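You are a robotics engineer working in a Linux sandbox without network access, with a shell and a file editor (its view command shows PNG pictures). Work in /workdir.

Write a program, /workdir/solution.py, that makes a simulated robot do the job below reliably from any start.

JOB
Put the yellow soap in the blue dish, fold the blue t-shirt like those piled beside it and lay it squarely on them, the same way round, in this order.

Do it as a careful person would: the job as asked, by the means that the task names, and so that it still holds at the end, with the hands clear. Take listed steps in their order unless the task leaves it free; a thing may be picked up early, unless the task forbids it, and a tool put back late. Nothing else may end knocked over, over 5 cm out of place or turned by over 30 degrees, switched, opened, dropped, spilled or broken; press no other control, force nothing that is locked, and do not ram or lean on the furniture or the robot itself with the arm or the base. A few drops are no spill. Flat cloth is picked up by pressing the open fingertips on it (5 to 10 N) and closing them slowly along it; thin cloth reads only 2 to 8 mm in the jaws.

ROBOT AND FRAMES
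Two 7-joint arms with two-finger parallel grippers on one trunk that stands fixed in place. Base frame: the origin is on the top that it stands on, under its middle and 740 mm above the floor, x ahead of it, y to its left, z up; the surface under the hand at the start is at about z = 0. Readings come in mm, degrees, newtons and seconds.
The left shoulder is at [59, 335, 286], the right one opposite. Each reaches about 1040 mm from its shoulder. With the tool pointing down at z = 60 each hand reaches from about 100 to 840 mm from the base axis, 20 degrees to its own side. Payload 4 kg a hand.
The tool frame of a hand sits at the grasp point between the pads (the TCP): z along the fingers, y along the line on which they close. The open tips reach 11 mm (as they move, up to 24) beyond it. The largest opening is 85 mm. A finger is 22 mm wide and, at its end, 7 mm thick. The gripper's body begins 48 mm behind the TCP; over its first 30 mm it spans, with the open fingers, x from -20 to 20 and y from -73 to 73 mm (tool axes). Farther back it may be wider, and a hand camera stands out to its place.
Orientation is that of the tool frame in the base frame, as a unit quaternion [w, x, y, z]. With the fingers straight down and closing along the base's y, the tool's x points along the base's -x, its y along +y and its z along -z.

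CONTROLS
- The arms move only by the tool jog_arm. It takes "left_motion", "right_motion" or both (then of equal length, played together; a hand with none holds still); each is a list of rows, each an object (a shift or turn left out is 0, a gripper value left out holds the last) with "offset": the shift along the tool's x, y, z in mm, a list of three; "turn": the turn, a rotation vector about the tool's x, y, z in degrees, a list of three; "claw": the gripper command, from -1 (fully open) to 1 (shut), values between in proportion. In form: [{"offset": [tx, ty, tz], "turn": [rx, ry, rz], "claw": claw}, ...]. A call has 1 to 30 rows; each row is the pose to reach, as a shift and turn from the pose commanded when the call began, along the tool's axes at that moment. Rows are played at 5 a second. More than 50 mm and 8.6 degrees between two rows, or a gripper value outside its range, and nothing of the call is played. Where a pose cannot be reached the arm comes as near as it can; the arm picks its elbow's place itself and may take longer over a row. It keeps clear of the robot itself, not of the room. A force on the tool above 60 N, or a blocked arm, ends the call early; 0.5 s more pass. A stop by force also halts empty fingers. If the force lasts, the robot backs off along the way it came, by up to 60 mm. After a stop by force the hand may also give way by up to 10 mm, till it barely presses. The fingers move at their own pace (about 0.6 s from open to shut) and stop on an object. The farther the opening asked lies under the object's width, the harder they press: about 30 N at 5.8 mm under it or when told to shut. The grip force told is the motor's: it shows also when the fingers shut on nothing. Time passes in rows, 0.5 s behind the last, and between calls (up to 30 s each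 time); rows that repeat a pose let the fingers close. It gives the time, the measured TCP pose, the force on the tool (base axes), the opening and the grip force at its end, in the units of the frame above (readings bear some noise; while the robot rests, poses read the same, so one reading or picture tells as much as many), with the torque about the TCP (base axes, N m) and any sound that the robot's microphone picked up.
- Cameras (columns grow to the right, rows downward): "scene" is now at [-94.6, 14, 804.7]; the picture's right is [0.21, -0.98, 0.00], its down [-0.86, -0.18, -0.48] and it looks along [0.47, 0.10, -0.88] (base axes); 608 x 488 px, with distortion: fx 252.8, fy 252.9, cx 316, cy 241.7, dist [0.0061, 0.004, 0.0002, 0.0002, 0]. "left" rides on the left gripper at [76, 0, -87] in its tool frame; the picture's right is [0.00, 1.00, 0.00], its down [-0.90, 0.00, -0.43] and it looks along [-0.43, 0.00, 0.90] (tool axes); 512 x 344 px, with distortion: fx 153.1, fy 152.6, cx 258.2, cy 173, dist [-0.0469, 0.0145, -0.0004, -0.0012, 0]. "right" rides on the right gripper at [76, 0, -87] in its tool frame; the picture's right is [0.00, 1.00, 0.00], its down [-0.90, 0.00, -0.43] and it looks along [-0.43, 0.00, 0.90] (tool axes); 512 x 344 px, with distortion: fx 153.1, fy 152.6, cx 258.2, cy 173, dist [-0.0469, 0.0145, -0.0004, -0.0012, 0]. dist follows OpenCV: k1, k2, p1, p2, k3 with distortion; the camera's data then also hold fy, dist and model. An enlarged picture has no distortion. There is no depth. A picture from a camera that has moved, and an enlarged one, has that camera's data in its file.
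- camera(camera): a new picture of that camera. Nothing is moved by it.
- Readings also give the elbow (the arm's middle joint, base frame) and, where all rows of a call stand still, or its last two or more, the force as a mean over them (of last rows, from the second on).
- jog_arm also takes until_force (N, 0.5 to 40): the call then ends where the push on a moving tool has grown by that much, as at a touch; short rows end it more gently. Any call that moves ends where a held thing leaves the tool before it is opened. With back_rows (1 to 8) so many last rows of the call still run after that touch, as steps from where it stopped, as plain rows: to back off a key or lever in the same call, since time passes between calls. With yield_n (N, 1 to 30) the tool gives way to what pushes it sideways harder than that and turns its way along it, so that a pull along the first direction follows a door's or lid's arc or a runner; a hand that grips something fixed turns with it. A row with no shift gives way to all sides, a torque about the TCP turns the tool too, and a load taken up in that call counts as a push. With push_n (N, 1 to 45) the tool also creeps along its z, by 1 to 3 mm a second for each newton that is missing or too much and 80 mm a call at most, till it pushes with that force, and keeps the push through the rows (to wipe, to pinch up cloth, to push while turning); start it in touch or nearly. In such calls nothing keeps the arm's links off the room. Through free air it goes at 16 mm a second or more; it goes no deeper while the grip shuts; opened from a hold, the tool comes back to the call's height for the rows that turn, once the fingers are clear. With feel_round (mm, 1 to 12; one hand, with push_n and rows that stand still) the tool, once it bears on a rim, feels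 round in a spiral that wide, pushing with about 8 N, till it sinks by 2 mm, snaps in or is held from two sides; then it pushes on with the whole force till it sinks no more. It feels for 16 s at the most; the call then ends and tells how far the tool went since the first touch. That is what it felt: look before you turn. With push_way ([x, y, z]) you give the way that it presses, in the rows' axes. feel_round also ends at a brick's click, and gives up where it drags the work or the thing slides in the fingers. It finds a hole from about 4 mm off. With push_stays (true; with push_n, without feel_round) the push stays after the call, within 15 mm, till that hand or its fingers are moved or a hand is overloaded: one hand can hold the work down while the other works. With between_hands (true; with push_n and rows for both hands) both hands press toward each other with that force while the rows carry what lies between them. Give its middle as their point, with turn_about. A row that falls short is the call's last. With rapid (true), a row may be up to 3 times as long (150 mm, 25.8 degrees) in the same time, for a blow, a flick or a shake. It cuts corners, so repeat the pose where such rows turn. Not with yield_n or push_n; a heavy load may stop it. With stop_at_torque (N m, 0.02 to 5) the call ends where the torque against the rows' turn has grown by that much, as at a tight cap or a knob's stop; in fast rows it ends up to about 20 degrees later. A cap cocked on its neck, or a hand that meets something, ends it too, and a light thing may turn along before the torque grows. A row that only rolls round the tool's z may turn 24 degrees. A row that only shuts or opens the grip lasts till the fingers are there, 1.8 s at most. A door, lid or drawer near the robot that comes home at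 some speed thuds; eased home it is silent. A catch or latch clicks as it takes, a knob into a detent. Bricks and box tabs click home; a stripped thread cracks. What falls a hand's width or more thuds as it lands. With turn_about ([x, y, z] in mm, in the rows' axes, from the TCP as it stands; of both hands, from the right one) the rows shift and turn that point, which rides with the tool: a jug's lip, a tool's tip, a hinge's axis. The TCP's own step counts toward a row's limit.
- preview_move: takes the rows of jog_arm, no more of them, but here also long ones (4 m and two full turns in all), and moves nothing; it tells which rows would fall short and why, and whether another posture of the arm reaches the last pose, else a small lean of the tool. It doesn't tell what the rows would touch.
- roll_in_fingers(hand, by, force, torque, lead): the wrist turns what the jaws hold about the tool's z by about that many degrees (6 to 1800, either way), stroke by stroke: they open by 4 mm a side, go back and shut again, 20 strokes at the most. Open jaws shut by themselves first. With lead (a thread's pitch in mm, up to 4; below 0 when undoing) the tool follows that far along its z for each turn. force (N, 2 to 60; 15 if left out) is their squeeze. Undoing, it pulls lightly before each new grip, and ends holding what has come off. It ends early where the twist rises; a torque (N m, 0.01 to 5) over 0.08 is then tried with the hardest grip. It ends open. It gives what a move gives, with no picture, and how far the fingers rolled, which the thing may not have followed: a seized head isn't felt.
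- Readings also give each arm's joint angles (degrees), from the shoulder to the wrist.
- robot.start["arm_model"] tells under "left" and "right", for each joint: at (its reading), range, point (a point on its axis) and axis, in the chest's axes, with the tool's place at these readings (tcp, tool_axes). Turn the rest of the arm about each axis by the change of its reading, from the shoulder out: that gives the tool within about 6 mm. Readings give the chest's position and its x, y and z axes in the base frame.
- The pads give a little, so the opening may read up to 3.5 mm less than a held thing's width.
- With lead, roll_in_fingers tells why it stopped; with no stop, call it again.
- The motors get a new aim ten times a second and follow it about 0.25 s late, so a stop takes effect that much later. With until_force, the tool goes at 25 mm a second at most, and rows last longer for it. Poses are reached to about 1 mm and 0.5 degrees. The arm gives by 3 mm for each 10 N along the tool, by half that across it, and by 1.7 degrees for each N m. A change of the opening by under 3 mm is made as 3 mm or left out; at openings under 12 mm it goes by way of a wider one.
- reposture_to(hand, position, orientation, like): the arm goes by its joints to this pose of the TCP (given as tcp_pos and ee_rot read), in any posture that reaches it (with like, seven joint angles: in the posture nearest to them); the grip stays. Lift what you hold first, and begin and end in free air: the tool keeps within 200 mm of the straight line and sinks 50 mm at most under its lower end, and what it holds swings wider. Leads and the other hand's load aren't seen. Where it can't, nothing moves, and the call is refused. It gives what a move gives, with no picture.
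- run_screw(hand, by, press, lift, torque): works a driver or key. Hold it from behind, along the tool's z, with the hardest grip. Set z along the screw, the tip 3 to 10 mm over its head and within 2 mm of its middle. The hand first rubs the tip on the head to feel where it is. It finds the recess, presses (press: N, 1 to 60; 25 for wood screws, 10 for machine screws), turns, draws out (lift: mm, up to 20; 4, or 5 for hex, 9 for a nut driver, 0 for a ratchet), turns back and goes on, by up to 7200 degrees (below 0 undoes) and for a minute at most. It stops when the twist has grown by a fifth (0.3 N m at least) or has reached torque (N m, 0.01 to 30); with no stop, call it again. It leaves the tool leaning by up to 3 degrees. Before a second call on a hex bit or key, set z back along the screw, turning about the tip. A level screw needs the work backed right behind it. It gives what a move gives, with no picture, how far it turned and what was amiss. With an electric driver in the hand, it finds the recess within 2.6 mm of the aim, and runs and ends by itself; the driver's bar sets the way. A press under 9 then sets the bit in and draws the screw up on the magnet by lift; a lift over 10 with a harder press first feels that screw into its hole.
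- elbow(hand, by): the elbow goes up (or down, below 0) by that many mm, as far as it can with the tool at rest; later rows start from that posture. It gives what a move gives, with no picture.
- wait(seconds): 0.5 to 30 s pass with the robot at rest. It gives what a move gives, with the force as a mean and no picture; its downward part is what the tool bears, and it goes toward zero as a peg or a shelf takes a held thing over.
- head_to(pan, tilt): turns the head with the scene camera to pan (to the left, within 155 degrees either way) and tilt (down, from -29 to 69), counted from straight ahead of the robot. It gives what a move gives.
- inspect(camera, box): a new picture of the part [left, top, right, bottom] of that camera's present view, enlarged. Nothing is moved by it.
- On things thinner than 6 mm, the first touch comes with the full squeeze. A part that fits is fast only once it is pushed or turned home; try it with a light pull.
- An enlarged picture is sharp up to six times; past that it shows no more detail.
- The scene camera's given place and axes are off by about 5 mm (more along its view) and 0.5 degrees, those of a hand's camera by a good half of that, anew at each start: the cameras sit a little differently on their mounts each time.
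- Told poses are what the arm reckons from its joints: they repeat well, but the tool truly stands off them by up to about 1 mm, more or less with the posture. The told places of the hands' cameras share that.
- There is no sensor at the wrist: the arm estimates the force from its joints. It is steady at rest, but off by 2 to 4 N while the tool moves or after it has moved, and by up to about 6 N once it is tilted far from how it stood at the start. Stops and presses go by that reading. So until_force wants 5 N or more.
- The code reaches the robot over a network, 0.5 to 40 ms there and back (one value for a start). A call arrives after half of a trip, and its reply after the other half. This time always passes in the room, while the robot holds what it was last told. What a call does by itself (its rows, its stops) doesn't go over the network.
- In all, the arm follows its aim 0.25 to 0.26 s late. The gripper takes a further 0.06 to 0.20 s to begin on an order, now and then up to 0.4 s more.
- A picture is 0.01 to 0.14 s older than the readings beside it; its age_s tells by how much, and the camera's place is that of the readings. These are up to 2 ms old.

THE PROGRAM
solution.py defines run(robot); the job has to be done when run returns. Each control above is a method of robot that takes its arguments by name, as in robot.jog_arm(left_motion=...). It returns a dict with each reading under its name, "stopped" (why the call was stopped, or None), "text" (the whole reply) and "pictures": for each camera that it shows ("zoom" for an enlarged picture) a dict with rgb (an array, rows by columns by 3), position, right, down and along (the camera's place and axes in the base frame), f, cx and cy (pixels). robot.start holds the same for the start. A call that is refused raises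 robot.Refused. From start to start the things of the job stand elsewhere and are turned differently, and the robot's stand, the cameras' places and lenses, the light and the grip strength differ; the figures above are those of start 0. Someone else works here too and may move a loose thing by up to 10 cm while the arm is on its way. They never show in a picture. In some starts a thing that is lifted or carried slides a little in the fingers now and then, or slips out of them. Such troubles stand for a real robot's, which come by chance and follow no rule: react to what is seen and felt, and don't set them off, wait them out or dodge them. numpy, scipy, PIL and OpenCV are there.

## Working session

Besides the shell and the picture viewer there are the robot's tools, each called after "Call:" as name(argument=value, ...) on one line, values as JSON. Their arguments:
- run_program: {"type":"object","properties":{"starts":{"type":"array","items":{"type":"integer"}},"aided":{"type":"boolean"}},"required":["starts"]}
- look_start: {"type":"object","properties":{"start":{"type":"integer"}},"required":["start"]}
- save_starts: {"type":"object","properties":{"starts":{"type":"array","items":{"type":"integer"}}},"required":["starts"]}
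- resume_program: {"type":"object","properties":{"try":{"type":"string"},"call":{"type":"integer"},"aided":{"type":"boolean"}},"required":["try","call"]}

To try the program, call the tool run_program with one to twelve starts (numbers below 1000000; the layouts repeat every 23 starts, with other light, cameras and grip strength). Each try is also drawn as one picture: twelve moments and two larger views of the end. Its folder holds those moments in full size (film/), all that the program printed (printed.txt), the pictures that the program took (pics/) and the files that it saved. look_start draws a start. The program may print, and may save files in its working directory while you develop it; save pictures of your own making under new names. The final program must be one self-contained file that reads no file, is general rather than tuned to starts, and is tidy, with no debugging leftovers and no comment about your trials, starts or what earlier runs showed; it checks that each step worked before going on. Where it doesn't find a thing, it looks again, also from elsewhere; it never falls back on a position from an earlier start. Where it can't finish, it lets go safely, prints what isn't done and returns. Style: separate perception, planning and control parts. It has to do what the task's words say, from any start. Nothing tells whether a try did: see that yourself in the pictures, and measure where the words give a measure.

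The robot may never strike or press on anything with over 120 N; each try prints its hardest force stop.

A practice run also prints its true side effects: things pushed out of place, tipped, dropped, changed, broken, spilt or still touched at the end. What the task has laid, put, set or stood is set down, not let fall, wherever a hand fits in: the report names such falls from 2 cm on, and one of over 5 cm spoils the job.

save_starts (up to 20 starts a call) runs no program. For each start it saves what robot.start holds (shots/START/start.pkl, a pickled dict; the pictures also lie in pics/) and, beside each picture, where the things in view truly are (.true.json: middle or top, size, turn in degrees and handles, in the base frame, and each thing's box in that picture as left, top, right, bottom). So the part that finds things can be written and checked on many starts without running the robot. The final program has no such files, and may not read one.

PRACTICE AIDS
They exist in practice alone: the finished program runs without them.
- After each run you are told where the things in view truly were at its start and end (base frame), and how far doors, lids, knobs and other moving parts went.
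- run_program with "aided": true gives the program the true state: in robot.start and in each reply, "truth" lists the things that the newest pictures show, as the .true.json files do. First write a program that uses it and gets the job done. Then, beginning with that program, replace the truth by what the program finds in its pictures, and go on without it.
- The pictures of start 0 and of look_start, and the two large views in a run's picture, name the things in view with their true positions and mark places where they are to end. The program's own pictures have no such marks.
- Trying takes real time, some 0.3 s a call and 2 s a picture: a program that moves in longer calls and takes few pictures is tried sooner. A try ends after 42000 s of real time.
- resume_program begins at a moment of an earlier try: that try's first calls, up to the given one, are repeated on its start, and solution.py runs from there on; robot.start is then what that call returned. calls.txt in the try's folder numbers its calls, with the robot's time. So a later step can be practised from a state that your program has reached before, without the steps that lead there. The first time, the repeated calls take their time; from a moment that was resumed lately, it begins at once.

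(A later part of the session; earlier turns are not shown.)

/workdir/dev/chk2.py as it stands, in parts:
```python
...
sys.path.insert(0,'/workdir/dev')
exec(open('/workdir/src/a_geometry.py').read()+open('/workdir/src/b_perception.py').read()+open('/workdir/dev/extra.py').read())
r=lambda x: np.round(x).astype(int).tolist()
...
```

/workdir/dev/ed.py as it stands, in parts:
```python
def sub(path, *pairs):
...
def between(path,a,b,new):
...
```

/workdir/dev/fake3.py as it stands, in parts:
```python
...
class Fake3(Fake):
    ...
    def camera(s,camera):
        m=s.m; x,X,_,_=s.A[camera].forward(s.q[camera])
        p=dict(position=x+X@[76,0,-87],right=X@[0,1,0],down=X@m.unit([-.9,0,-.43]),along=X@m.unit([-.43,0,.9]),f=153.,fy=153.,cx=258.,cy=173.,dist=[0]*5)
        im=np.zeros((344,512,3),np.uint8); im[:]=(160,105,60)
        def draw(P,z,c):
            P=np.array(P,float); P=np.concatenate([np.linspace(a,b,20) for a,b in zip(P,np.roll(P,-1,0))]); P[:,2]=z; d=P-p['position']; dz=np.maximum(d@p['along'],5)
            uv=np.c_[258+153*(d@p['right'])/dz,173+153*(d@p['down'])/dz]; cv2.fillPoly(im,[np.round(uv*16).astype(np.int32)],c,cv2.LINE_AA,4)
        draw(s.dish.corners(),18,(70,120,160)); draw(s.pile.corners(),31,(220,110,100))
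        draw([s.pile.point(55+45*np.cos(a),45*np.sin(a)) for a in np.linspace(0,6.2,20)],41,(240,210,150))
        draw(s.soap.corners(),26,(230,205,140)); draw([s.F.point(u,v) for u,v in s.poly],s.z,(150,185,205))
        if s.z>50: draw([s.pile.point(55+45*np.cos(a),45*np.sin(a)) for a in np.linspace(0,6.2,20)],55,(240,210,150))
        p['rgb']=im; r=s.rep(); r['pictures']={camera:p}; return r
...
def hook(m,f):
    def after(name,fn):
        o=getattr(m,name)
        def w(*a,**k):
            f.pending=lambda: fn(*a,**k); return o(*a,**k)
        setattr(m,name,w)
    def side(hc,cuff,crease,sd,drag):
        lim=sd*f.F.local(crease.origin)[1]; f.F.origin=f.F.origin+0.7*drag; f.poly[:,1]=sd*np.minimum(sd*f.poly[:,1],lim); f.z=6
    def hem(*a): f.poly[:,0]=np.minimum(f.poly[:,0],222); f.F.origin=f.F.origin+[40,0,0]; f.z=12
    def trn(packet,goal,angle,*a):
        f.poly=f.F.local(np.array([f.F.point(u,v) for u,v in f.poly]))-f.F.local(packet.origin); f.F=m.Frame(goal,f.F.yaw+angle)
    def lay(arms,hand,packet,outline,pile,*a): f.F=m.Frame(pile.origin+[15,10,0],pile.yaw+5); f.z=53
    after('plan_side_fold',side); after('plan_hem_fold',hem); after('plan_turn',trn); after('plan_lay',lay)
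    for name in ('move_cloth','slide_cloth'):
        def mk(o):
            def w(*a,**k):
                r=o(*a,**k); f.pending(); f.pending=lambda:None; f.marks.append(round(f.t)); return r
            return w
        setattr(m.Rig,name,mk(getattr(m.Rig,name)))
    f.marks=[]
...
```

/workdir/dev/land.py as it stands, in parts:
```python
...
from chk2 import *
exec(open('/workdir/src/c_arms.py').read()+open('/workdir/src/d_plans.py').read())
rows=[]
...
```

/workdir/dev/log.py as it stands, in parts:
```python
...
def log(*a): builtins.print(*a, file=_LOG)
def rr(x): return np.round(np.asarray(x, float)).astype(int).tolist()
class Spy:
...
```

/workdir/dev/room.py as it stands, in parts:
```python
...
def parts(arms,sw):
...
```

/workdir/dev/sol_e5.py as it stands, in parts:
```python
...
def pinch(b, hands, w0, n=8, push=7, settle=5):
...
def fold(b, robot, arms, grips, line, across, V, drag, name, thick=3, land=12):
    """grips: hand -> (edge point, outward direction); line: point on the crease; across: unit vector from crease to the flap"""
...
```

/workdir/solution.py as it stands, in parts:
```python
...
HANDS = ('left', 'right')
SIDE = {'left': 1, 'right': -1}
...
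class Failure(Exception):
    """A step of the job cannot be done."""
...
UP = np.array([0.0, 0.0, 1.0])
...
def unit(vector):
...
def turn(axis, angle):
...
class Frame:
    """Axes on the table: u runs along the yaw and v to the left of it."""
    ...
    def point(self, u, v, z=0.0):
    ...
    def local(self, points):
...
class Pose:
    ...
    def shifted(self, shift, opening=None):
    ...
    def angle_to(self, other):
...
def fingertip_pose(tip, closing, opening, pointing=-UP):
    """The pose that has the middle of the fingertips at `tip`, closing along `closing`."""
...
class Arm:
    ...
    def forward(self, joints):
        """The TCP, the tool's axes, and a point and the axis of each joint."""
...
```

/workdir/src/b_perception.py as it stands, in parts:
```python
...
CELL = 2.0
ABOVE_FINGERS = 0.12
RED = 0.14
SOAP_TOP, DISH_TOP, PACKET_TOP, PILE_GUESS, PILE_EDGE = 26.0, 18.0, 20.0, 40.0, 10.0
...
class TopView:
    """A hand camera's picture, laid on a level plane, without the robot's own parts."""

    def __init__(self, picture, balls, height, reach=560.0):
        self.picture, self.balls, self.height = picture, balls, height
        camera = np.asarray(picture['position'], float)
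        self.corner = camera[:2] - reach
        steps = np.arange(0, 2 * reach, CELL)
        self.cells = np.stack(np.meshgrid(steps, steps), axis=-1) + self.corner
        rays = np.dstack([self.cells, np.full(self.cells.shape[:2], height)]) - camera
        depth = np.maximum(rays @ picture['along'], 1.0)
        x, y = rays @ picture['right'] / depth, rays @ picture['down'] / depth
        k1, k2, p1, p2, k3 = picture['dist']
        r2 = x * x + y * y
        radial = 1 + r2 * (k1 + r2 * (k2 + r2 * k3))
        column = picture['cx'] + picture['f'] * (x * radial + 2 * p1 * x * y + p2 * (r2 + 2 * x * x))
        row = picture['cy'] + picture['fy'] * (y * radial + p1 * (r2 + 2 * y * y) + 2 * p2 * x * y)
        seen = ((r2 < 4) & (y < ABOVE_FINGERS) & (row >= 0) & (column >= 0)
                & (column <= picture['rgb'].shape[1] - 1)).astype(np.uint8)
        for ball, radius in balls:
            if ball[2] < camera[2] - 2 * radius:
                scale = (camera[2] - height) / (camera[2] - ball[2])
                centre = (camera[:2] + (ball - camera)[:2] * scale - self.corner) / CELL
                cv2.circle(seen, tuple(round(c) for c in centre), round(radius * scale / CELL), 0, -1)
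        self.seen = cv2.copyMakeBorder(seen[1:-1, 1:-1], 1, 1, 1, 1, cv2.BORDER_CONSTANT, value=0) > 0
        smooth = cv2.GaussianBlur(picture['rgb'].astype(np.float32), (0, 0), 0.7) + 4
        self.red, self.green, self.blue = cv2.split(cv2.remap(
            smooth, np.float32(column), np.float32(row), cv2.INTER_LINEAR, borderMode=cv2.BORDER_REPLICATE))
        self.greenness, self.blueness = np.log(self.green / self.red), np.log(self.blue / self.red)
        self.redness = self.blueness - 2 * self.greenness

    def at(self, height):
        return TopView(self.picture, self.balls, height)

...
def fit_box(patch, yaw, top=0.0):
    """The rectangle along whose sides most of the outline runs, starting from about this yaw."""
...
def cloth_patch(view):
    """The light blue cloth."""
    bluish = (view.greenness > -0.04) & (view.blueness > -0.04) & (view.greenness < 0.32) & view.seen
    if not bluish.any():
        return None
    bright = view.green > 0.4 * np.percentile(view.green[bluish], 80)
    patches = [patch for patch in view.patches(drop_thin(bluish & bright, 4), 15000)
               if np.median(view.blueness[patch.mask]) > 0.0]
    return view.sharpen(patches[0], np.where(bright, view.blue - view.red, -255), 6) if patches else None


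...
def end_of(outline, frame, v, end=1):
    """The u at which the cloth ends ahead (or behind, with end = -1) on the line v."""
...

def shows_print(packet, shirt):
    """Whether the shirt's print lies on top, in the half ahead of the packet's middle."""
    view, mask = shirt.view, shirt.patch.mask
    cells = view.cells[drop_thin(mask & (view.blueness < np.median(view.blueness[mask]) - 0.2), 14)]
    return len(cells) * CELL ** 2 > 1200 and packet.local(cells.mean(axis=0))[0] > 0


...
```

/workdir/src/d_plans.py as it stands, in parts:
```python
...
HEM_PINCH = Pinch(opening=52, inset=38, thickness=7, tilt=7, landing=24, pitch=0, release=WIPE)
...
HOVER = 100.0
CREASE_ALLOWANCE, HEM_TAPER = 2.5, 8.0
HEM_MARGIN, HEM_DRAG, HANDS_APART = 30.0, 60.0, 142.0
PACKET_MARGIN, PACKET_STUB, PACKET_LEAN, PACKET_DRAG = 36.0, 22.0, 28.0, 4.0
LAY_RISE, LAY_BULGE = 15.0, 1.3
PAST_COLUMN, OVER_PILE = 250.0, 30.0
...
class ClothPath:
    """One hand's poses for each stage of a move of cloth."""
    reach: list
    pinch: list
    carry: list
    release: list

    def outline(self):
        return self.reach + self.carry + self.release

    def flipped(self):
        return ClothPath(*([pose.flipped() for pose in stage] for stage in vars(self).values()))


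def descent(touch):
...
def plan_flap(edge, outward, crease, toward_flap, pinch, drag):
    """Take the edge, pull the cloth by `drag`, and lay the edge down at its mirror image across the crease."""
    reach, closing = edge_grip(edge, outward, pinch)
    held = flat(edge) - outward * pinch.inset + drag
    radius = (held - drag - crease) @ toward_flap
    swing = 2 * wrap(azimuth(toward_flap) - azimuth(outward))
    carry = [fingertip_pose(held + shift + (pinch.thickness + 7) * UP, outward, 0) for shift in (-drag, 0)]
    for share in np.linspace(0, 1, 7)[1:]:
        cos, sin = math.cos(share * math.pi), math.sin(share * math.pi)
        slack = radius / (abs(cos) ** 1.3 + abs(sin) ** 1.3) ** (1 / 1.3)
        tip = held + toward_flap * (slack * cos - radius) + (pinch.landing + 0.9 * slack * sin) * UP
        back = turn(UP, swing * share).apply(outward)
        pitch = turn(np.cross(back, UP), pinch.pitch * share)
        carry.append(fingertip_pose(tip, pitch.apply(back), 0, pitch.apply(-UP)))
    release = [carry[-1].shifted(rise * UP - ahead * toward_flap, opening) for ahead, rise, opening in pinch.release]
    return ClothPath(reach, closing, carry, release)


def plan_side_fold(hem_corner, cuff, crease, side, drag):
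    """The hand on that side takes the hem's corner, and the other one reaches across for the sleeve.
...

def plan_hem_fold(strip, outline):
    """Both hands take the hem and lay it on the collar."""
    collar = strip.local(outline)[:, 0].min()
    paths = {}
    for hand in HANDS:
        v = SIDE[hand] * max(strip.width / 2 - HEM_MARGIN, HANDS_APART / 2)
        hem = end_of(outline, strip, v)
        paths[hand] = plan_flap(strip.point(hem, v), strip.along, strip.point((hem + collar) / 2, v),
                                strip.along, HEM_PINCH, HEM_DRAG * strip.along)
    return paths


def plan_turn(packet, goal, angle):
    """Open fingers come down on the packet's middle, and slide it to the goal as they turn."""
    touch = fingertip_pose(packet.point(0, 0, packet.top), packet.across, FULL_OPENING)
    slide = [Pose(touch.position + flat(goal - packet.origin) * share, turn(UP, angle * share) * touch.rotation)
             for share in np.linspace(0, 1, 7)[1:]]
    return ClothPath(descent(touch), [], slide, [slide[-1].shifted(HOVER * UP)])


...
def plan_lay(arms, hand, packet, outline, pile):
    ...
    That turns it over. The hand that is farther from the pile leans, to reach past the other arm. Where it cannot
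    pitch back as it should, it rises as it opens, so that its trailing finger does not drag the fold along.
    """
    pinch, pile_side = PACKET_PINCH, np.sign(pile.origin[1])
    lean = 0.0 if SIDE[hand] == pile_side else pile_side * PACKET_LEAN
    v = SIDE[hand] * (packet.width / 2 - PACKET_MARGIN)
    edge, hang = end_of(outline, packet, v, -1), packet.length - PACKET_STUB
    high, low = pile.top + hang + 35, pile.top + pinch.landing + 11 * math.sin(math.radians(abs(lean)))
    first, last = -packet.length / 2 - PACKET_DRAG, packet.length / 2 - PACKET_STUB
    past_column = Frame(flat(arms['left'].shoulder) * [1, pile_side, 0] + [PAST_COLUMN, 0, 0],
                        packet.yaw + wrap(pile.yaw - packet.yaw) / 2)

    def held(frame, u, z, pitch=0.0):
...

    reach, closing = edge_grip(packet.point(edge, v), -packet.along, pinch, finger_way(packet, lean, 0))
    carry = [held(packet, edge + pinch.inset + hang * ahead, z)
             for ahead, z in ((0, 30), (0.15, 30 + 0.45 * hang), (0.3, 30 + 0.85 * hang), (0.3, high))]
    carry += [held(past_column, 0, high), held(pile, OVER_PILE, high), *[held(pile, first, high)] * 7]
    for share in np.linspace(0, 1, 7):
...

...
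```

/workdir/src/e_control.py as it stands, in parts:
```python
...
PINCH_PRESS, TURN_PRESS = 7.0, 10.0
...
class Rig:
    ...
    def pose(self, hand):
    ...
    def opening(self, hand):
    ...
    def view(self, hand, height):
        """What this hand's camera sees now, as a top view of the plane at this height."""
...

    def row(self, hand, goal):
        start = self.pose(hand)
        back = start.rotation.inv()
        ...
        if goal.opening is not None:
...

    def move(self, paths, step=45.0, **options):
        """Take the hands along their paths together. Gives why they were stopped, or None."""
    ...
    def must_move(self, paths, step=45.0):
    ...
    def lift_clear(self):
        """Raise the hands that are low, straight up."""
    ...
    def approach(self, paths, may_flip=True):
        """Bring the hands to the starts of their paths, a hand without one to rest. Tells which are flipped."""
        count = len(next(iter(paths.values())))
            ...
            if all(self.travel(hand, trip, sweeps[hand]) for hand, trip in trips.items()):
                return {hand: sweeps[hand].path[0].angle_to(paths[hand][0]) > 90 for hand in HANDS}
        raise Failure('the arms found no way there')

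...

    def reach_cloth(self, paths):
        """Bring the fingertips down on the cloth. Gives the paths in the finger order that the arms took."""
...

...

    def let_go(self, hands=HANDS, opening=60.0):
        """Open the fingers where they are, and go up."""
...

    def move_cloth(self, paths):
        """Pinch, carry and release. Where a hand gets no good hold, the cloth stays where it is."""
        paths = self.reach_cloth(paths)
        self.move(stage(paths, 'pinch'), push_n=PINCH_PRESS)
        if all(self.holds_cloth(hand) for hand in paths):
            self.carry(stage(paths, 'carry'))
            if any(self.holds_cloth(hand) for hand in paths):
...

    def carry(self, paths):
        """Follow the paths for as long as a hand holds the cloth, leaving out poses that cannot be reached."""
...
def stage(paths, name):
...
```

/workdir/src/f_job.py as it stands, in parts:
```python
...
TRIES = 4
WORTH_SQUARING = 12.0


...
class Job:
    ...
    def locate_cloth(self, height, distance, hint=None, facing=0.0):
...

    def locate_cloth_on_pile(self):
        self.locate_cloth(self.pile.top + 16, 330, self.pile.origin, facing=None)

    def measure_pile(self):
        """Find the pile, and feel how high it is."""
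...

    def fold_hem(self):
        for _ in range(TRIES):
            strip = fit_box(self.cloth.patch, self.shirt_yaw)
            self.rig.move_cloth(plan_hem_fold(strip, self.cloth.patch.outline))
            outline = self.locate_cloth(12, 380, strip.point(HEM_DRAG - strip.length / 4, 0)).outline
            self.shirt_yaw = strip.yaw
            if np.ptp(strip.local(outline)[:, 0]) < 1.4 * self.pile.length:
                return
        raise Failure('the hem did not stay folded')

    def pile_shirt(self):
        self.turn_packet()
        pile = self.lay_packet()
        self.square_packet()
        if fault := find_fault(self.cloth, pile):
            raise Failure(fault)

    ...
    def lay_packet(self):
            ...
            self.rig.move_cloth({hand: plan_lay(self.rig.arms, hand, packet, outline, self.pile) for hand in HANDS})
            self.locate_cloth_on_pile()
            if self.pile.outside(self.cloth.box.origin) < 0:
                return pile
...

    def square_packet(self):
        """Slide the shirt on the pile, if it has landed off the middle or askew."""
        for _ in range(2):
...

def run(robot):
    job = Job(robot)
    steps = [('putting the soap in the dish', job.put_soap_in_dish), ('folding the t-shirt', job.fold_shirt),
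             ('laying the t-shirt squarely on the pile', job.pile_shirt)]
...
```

View /workdir/dev/m.png

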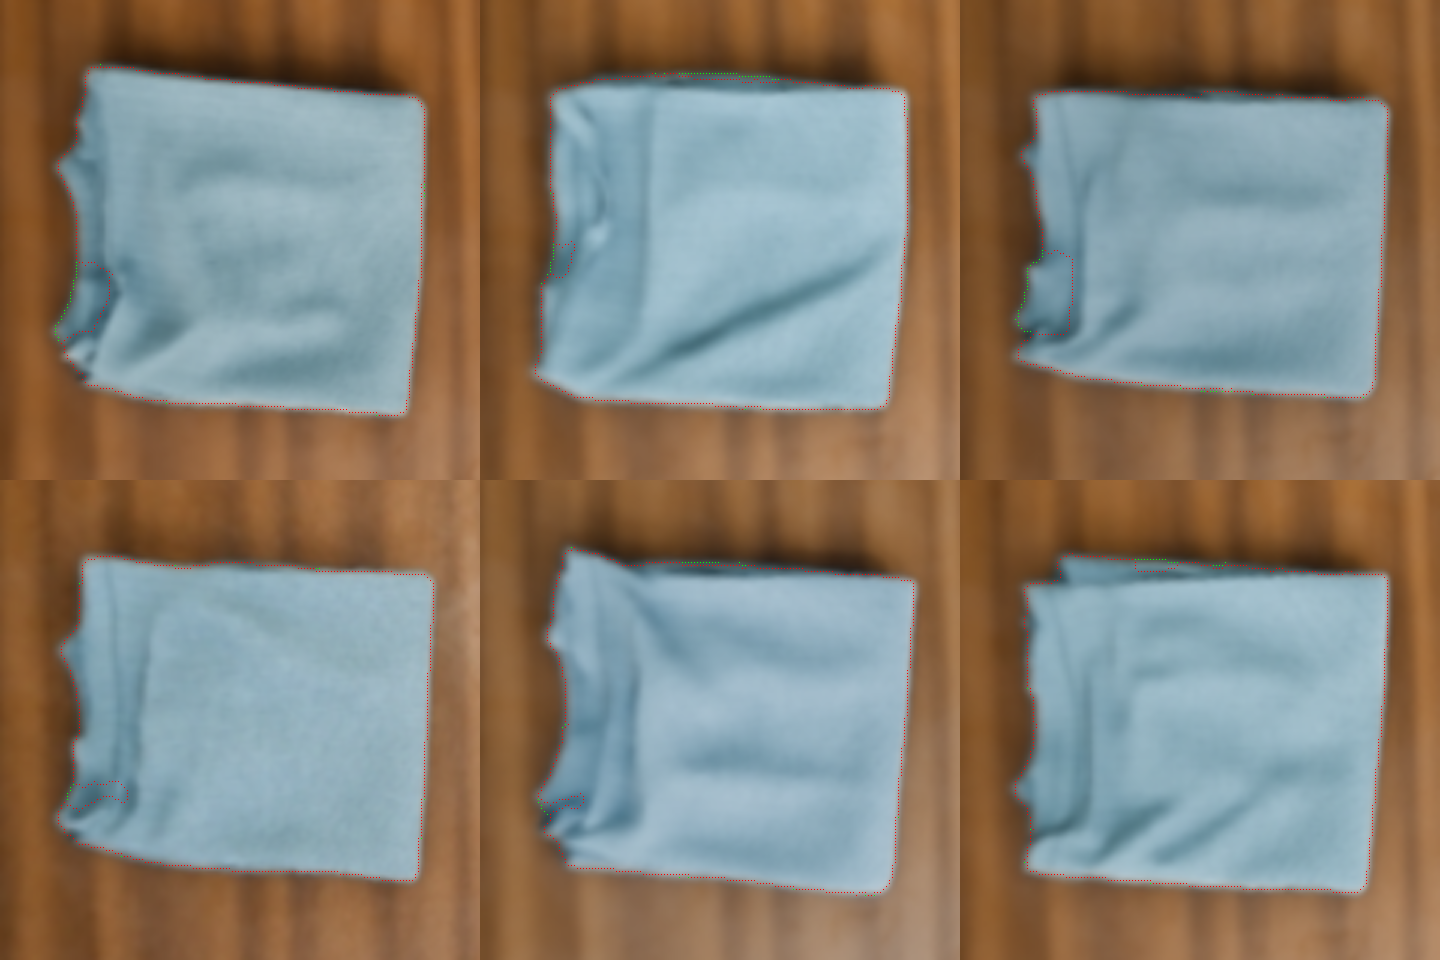

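```bash
cd /workdir; cp -r src /tmp/src_021; python - <<'EOF'
import sys; sys.path.insert(0,'/workdir/dev')
from ed import sub, between
B='/workdir/src/b_perception.py'; D='/workdir/src/d_plans.py'; F='/workdir/src/f_job.py'; E='/workdir/src/e_control.py'
sub(B,(" & (view.greenness < 0.32)",""),
("ABOVE_FINGERS = 0.12\n","VIEW_REACH = 560.0\nABOVE_FINGERS, WHOLE_PICTURE = 0.12, 0.9\n"),
('''    """A hand camera's picture, laid on a level plane, without the robot's own parts."""

    def __init__(self, picture, balls, height, reach=560.0):
        self.picture, self.balls, self.height = picture, balls, height
        camera = np.asarray(picture['position'], float)
        self.corner = camera[:2] - reach
        steps = np.arange(0, 2 * reach, CELL)
''','''    """A picture laid on a level plane, without the robot's own parts: the balls, and the rows below `free_to`."""

    def __init__(self, picture, balls, height, free_to=ABOVE_FINGERS):
        self.picture, self.balls, self.height, self.free_to = picture, balls, height, free_to
        camera = np.asarray(picture['position'], float)
        self.corner = camera[:2] - VIEW_REACH
        steps = np.arange(0, 2 * VIEW_REACH, CELL)
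'''),
("(y < ABOVE_FINGERS)","(y < free_to)"),
("return TopView(self.picture, self.balls, height)","return TopView(self.picture, self.balls, height, self.free_to)"),
("def shows_print(",'''def find_swing(before, after, strip):
    """The angle by which the strip has swung about its hem between two views; 0 if its two edges do not agree."""
    edges = []
    for patch, side in itertools.product(map(cloth_patch, (before, after)), (1, -1)):
        if patch is None:
            return 0.0
        u, v = strip.local(patch.outline).T
        on_edge = (np.abs(u + strip.length / 4) < 30) & (np.abs(side * v - strip.width / 2) < 40)
        if on_edge.sum() < 20:
            return 0.0
        edges.append(v[on_edge].mean())
    shifts = np.subtract(edges[2:], edges[:2])
    return -math.degrees(shifts.mean() / (0.8 * strip.length)) if np.ptp(shifts) < 8 else 0.0


def shows_print('''))

sub(D,("CREASE_ALLOWANCE, HEM_TAPER = 2.5, 8.0","CREASE_ALLOWANCE, HEM_TAPER = 0.5, 6.0"),
("HEM_MARGIN, HEM_DRAG, HANDS_APART = 30.0, 60.0, 142.0","HEM_MARGIN, COLLAR_ROOM, HANDS_APART = 30.0, 128.0, 142.0"),
("PACKET_MARGIN, PACKET_STUB, PACKET_LEAN, PACKET_DRAG = 36.0, 22.0, 28.0, 4.0\nLAY_RISE, LAY_BULGE = 15.0, 1.3",
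 "PACKET_MARGIN, PACKET_STUB, PACKET_LEAN, PACKET_DRAG = 36.0, 22.0, 28.0, 4.0\nLAY_RISE, LAY_BULGE, LAY_CREEP = 15.0, 1.3, 4.0"),
("""    pinch: list
    carry: list
    release: list

    def outline(self):
        return self.reach + self.carry + self.release

    def flipped(self):
        return ClothPath(*([pose.flipped() for pose in stage] for stage in vars(self).values()))
""","""    pinch: list
    lift: list
    carry: list
    release: list

    def outline(self):
        return self.reach + self.lift + self.carry + self.release
"""),
("""    carry = [fingertip_pose(held + shift + (pinch.thickness + 7) * UP, outward, 0) for shift in (-drag, 0)]
""","""    lift = [fingertip_pose(held + shift + (pinch.thickness + 7) * UP, outward, 0) for shift in (-drag, 0)]
    carry = []
"""),
("""pinch.release]
    return ClothPath(reach, closing, carry, release)


def plan_side_fold""","""pinch.release]
    return ClothPath(reach, closing, lift, carry, release)


def plan_side_fold"""),
("    return ClothPath(descent(touch), [], slide, [slide[-1].shifted(HOVER * UP)])","    return ClothPath(descent(touch), [], [], [touch] * 5 + slide, [slide[-1].shifted(HOVER * UP)])"),
("""    first, last = -packet.length / 2 - PACKET_DRAG, packet.length / 2 - PACKET_STUB
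""","""    first, last = -packet.length / 2 - PACKET_DRAG - LAY_CREEP, packet.length / 2 - PACKET_STUB - LAY_CREEP
"""),
("""    carry = [held(packet, edge + pinch.inset + hang * ahead, z)
             for ahead, z in ((0, 30), (0.15, 30 + 0.45 * hang), (0.3, 30 + 0.85 * hang), (0.3, high))]
""","""    lift, *carry = [held(packet, edge + pinch.inset + hang * ahead, z)
                    for ahead, z in ((0, 30), (0.15, 30 + 0.45 * hang), (0.3, 30 + 0.85 * hang), (0.3, high))]
"""),
("""               for ahead, rise, opening in pinch.release]
    return ClothPath(reach, closing, carry, release)""","""               for ahead, rise, opening in pinch.release]
    return ClothPath(reach, closing, [lift], carry, release)"""))
between(D,'def plan_hem_fold(','def plan_turn(','''def plan_hem_fold(strip, outline, swing=0.0):
    """Both hands take the hem, draw the collar away from the robot, and lay the hem on it.

    `swing` is the angle by which the strip has turned about the hands in being drawn.
    """
    collar, held = strip.local(outline)[:, 0].min(), strip.length / 2 - HEM_PINCH.inset
    drag = max(COLLAR_ROOM - strip.point(collar, 0)[0], 10) * strip.along
    swung = Frame(strip.point(held, 0), strip.yaw + swing)
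    paths = {}
    for hand in HANDS:
        v = SIDE[hand] * max(strip.width / 2 - HEM_MARGIN, HANDS_APART / 2)
        hem = end_of(outline, strip, v)
        crease = swung.point((hem + collar) / 2 - held, v)
        paths[hand] = plan_flap(strip.point(hem, v), strip.along, crease, swung.along, HEM_PINCH, drag)
    return paths


''')

sub(E,("""    def row(self, hand, goal):
""","""    def overview(self, height):
        \"\"\"What the head's camera sees now, as a top view of the plane at this height.\"\"\"
        return TopView(self.robot.camera(camera='scene')['pictures']['scene'], [], height, WHOLE_PICTURE)

    def row(self, hand, goal):
"""),
('''a hand without one to rest. Tells which are flipped."""''','''a hand without one to rest."""'''),
("""                return {hand: sweeps[hand].path[0].angle_to(paths[hand][0]) > 90 for hand in HANDS}
""","""                return
"""))
between(E,'    def reach_cloth(','    def let_go(','')
between(E,'    def move_cloth(','    def carry(','''    def stage(self, paths, name):
        """The poses of this stage of a move of cloth, with the fingers in the order in which they are now."""
        stages = {hand: getattr(path, name) for hand, path in paths.items()}
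        return {hand: [pose.flipped() for pose in poses] if poses[0].angle_to(self.pose(hand)) > 90 else poses
                for hand, poses in stages.items()}

    def holds_cloth(self, hand):
        return 1.0 < self.opening(hand) < 25.0

    def reach_cloth(self, paths):
        """Bring the fingertips down on the cloth."""
        self.approach({hand: path.outline() for hand, path in paths.items()})
        self.must_move(self.stage(paths, 'reach'), 30.0)

    def take_cloth(self, paths):
        """Pinch the cloth and lift it a little. Unless every hand then has a good hold, all let go again."""
        self.move(self.stage(paths, 'pinch'), push_n=PINCH_PRESS)
        if all(map(self.holds_cloth, paths)):
            self.carry(self.stage(paths, 'lift'))
        if all(map(self.holds_cloth, paths)):
            return True
        self.let_go(paths)
        return False

    def put_cloth(self, paths):
        self.carry(self.stage(paths, 'carry'))
        if any(map(self.holds_cloth, paths)):
            self.move(self.stage(paths, 'release'), 25.0)
        else:
            self.let_go(paths)

    def move_cloth(self, paths):
        self.reach_cloth(paths)
        if self.take_cloth(paths):
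            self.put_cloth(paths)

''')
between(E,'''        paths = self.reach_cloth(paths)
        self.move({hand: [path.reach''',None,'''        self.reach_cloth(paths)
        self.move(self.stage(paths, 'carry'), push_n=TURN_PRESS)
        self.lift_clear()
''')

sub(F,("WORTH_SQUARING = 12.0\n",""),("        self.square_packet()\n",""),
("""            self.locate_cloth_on_pile()
            if self""","""            self.locate_cloth(self.pile.top + 16, 330, self.pile.origin, facing=None)
            if self"""),
("""    def locate_cloth_on_pile(self):
        self.locate_cloth(self.pile.top + 16, 330, self.pile.origin, facing=None)

""",""))
between(F,'\n    def square_packet(','\n\ndef run(','')
between(F,'    def fold_hem(','    def pile_shirt(','''    def fold_hem(self):
        """Fold the strip in half. The head's camera tells how it swings as it is drawn ahead, before the fold."""
        for _ in range(TRIES):
            strip, outline = fit_box(self.cloth.patch, self.shirt_yaw), self.cloth.patch.outline
            paths = plan_hem_fold(strip, outline)
            self.rig.reach_cloth(paths)
            before = self.rig.overview(8)
            if self.rig.take_cloth(paths):
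                self.rig.put_cloth(plan_hem_fold(strip, outline, find_swing(before, self.rig.overview(8), strip)))
            outline = self.locate_cloth(12, 380, strip.point(-strip.length / 8, 0)).outline
            self.shirt_yaw = strip.yaw
            if np.ptp(strip.local(outline)[:, 0]) < 1.4 * self.pile.length:
                return
        raise Failure('the hem did not stay folded')

''')
sub('/workdir/dev/fake3.py',("for name in ('move_cloth','slide_cloth'):","for name in ('put_cloth','slide_cloth'):"),
("""        m=s.m; x,X,_,_=s.A[camera].forward(s.q[camera])
        p=dict(position=x+X@[76,0,-87],right=X@[0,1,0],down=X@m.unit([-.9,0,-.43]),along=X@m.unit([-.43,0,.9]),f=153.,fy=153.,cx=258.,cy=173.,dist=[0]*5)
""","""        m=s.m
        if camera=='scene':
            p={k:np.array(v) for k,v in s.start['pictures']['scene'].items() if k in ('position','right','down','along')}; p.update(f=153.,fy=153.,cx=258.,cy=173.,dist=[0]*5)
            s.ns=getattr(s,'ns',0)+1
            if s.ns==2: piv=s.F.point(445,0); s.F=m.Frame(piv+m.turn(m.UP,2).apply(s.F.origin-piv)+50*s.F.along,s.F.yaw+2)
        else:
            x,X,_,_=s.A[camera].forward(s.q[camera])
            p=dict(position=x+X@[76,0,-87],right=X@[0,1,0],down=X@m.unit([-.9,0,-.43]),along=X@m.unit([-.43,0,.9]),f=153.,fy=153.,cx=258.,cy=173.,dist=[0]*5)
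"""),("f.F.origin=f.F.origin+[40,0,0]; ",""),("m.Frame(pile.origin+[15,10,0],pile.yaw+5)","m.Frame(pile.origin,pile.yaw)"))
EOF
cat > dev/o_v8.py <<'EOF'
_fs = find_swing
def find_swing(before, after, strip):
    a = _fs(before, after, strip); log('SWING', round(a, 2), 'neck shift', round(-math.radians(a) * 445, 1)); return a
_ph = plan_hem_fold
def plan_hem_fold(*a):
    p = _ph(*a); log('HEM', *[(rr(q.lift[-1].position), rr(q.carry[-1].position)) for q in p.values()]); return p
_ps = Job.pile_shirt
def pile_shirt(self):
    try: _ps(self)
    except Failure as e: log('FAULT', e); raise
Job.pile_shirt = pile_shirt
_run = run
def run(robot):
    try: _run(Spy(robot))
    except Exception: log(traceback.format_exc())
EOF
src/build.sh; awk 'length>120{print FILENAME": "FNR": "length}' solution.py;  src/build.sh dev/log.py dev/o_v8.py; cd /tmp/f; for n in 5 7 0; do python /workdir/dev/fake3.py $n; grep -A8 'Traceback' log.txt; grep 'SWING\|FAULT\|HEM' log.txt; done; tail -32 /workdir/src/f_job.py
```

```text
5 time 183 [107, 139] calls 67 repostures 20 cpu 4 back (-130, 6) wide (695, 55) low (239, 24) ['call 32 gap 192 limit 1', 'call 33 gap 192 limit 1', 'call 60 gap 11 limit 36', 'call 62 gap 11 limit 43', 'call 63 gap 11 limit 44', 'call 64 gap 11 limit 35']
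Traceback (most recent call last):
  File "/workdir/solution.py", line 1305, in run
    try: _run(Spy(robot))
         ~~~~^^^^^^^^^^^^
  File "/workdir/solution.py", line 1235, in run
    steps[0][1]()
    ~~~~~~~~~~~^^
  File "/workdir/solution.py", line 1144, in fold_shirt
    self.fold_hem()
HEM ([586, 127, 38], [160, 97, 48]) ([598, -34, 38], [171, -64, 48])
7 time 180 [102, 136] calls 67 repostures 19 cpu 4 back (-95, 7) wide (696, 43) low (239, 23) []
Traceback (most recent call last):
  File "/workdir/solution.py", line 1305, in run
    try: _run(Spy(robot))
         ~~~~^^^^^^^^^^^^
  File "/workdir/solution.py", line 1235, in run
    steps[0][1]()
    ~~~~~~~~~~~^^
  File "/workdir/solution.py", line 1144, in fold_shirt
    self.fold_hem()
HEM ([586, 111, 38], [160, 81, 48]) ([598, -50, 38], [171, -80, 48])
0 time 184 [108, 140] calls 67 repostures 20 cpu 4 back (-50, 2) wide (695, 55) low (239, 24) ['call 32 gap 192 limit 1', 'call 33 gap 192 limit 1', 'call 60 gap 11 limit 36', 'call 62 gap 11 limit 43', 'call 63 gap 11 limit 44', 'call 64 gap 11 limit 35']
Traceback (most recent call last):
  File "/workdir/solution.py", line 1305, in run
    try: _run(Spy(robot))
         ~~~~^^^^^^^^^^^^
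  File "/workdir/solution.py", line 1235, in run
    steps[0][1]()
    ~~~~~~~~~~~^^
  File "/workdir/solution.py", line 1144, in fold_shirt
    self.fold_hem()
HEM ([587, 127, 38], [160, 97, 48]) ([598, -34, 38], [171, -64, 48])
                return
        raise Failure('the folded shirt could not be turned')

    def lay_packet(self):
        """Take the folded shirt over to the pile. Gives the last sighting of the bare pile."""
        for _ in range(TRIES):
            pile = self.locate_pile()
            packet, outline = fit_packet(self.cloth.patch, self.shirt_yaw), self.cloth.patch.outline
            self.rig.move_cloth({hand: plan_lay(self.rig.arms, hand, packet, outline, self.pile) for hand in HANDS})
            self.locate_cloth(self.pile.top + 16, 330, self.pile.origin, facing=None)
            if self.pile.outside(self.cloth.box.origin) < 0:
                return pile
            left_behind = fit_packet(self.locate_cloth(12, 380, packet.origin), packet.yaw)
            if np.linalg.norm(left_behind.origin - packet.origin) > 50:
                raise Failure('the folded shirt slipped out on the way')
        raise Failure('the folded shirt could not be gripped')


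def run(robot):
    job = Job(robot)
    steps = [('putting the soap in the dish', job.put_soap_in_dish), ('folding the t-shirt', job.fold_shirt),
             ('laying the t-shirt squarely on the pile', job.pile_shirt)]
    try:
        while steps:
            steps[0][1]()
            steps.pop(0)
    except (Failure, robot.Refused) as why:
        print(f"Not done: {', '.join(name for name, _ in steps)} ({why}).")
    finally:
        for tidy_up in (job.rig.set_down, job.rig.withdraw):
            with contextlib.suppress(Failure, robot.Refused):
                tidy_up()
```

```bash
cd /workdir; ls; ls src dev; tail -40 /tmp/f/log.txt; wc -l src/*.py
```

```text
dev
pics
runs
shots
solution.py
src
start0
dev:
back.py
chk.py
chk2.py
cl.py
collect.py
e1.py
e2.py
e3.py
e4.py
e5.py
ed.py
extra.py
fake.py
fake2.py
fake3.py
feas.py
feas2.py
fold0.py
fold1.py
grips.sh
hemv.py
kin.py
land.py
last.sh
lib0.py
log.py
m.png
m1.png
mont.py
o_air.py
o_plain.py
o_r1.py
o_soap.py
o_v1.py
o_v2.py
o_v3.py
o_v4.py
o_v5.py
o_v6.py
o_v7.py
o_v8.py
ortho.py
own.py
pall.py
pk.py
pl.py
pshow.py
ptest.py
res.py
room.py
rooms.py
scenes0.png
scenes1.png
sf.py
skew.py
soapf.py
sol_e5.py
sq.py
st.py
st2.py
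stats.py
swv.py
sym.py
t1.py
top.py
views.py
vm.py
wing.py
wing2.py

src:
a_geometry.py
b_perception.py
build.sh
c_arms.py
d_plans.py
e_control.py
f_job.py
62 jog t=139.9 real=3 L[540, 56, 121] F[0, 0, 0] w=40.0 g=0.0 R[202, -33, 121] F[0, 0, 0] w=40.0 g=0.2 E285 
63 jog t=143.2 real=3 L[392, 431, 233] F[0, 0, 0] w=85.0 g=0.0 E285 
64 rep t=145.9 real=3 L[392, 431, 233] F[0, 0, 0] w=85.0 g=0.0 E285 
65 jog t=148.8 real=3 R[290, 26, 459] F[0, 0, 0] w=85.0 g=0.2 E285 
66 rep t=151.5 real=3 R[290, 26, 459] F[0, 0, 0] w=85.0 g=0.2 E285 
SEEN blue t-shirt [310, 27] [0, 512, 250] truth {'centre': [301, 69, 2], 'corners': [[155, 334, 3], [193, -213, 3], [573, -94, 3], [547, 269, 2]], 'top_z': 7, 'own_corners': [[547, 269, 2], [573, -94, 3], [193, -213, 3], [155, 334, 3]], 'lies_open': 1, 'neck': [78, 54, 2], 'box': [148, -2, 418, 197]}
HEM ([587, 127, 38], [160, 97, 48]) ([598, -34, 38], [171, -64, 48])
68 jog t=156.2 real=4 R[558, -37, 129] F[0, 0, 0] w=52.0 g=0.2 E285 
69 rep t=158.9 real=4 R[558, -37, 129] F[0, 0, 0] w=52.0 g=0.2 E285 
70 jog t=164.0 real=4 L[546, 124, 129] F[0, 0, 0] w=52.0 g=0.0 E285 
71 rep t=166.7 real=4 L[546, 124, 129] F[0, 0, 0] w=52.0 g=0.0 E285 
72 jog t=168.2 real=4 L[546, 124, 29] F[0, 0, 0] w=52.0 g=0.0 R[557, -37, 29] F[0, 0, 0] w=52.0 g=0.2 E285 
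74 jog t=169.3 real=4 L[546, 124, 120] F[0, 0, 0] w=52.0 g=0.0 R[557, -37, 120] F[0, 0, 0] w=52.0 g=0.2 E285 
75 jog t=173.8 real=4 R[392, -431, 233] F[0, 0, 0] w=85.0 g=0.2 E285 
76 rep t=176.5 real=4 R[392, -431, 233] F[0, 0, 0] w=85.0 g=0.2 E285 
77 jog t=181.6 real=4 L[392, 431, 233] F[0, 0, 0] w=85.0 g=0.0 E285 
78 rep t=184.3 real=4 L[392, 431, 233] F[0, 0, 0] w=85.0 g=0.0 E285 
Traceback (most recent call last):
  File "/workdir/solution.py", line 1305, in run
    try: _run(Spy(robot))
         ~~~~^^^^^^^^^^^^
  File "/workdir/solution.py", line 1235, in run
    steps[0][1]()
    ~~~~~~~~~~~^^
  File "/workdir/solution.py", line 1144, in fold_shirt
    self.fold_hem()
    ~~~~~~~~~~~~~^^
  File "/workdir/solution.py", line 1185, in fold_hem
    before = self.rig.overview(8)
  File "/workdir/solution.py", line 858, in overview
    return TopView(self.robot.camera(camera='scene')['pictures']['scene'], [], height, WHOLE_PICTURE)
                   ~~~~~~~~~~~~~~~~~^^^^^^^^^^^^^^^^
  File "/workdir/solution.py", line 1255, in call
    try: rep = getattr(s.r, k)(**kw)
               ~~~~~~~~~~~~~~~^^^^^^
  File "/workdir/dev/fake3.py", line 17, in camera
    s.ns=getattr(s,'ns',0)+1
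         ~~~~~~~~~~~~~~~~~^~
TypeError: unsupported operand type(s) for +: 'function' and 'int'

  136 src/a_geometry.py
  314 src/b_perception.py
  193 src/c_arms.py
  176 src/d_plans.py
  198 src/e_control.py
  225 src/f_job.py
 1242 total
```

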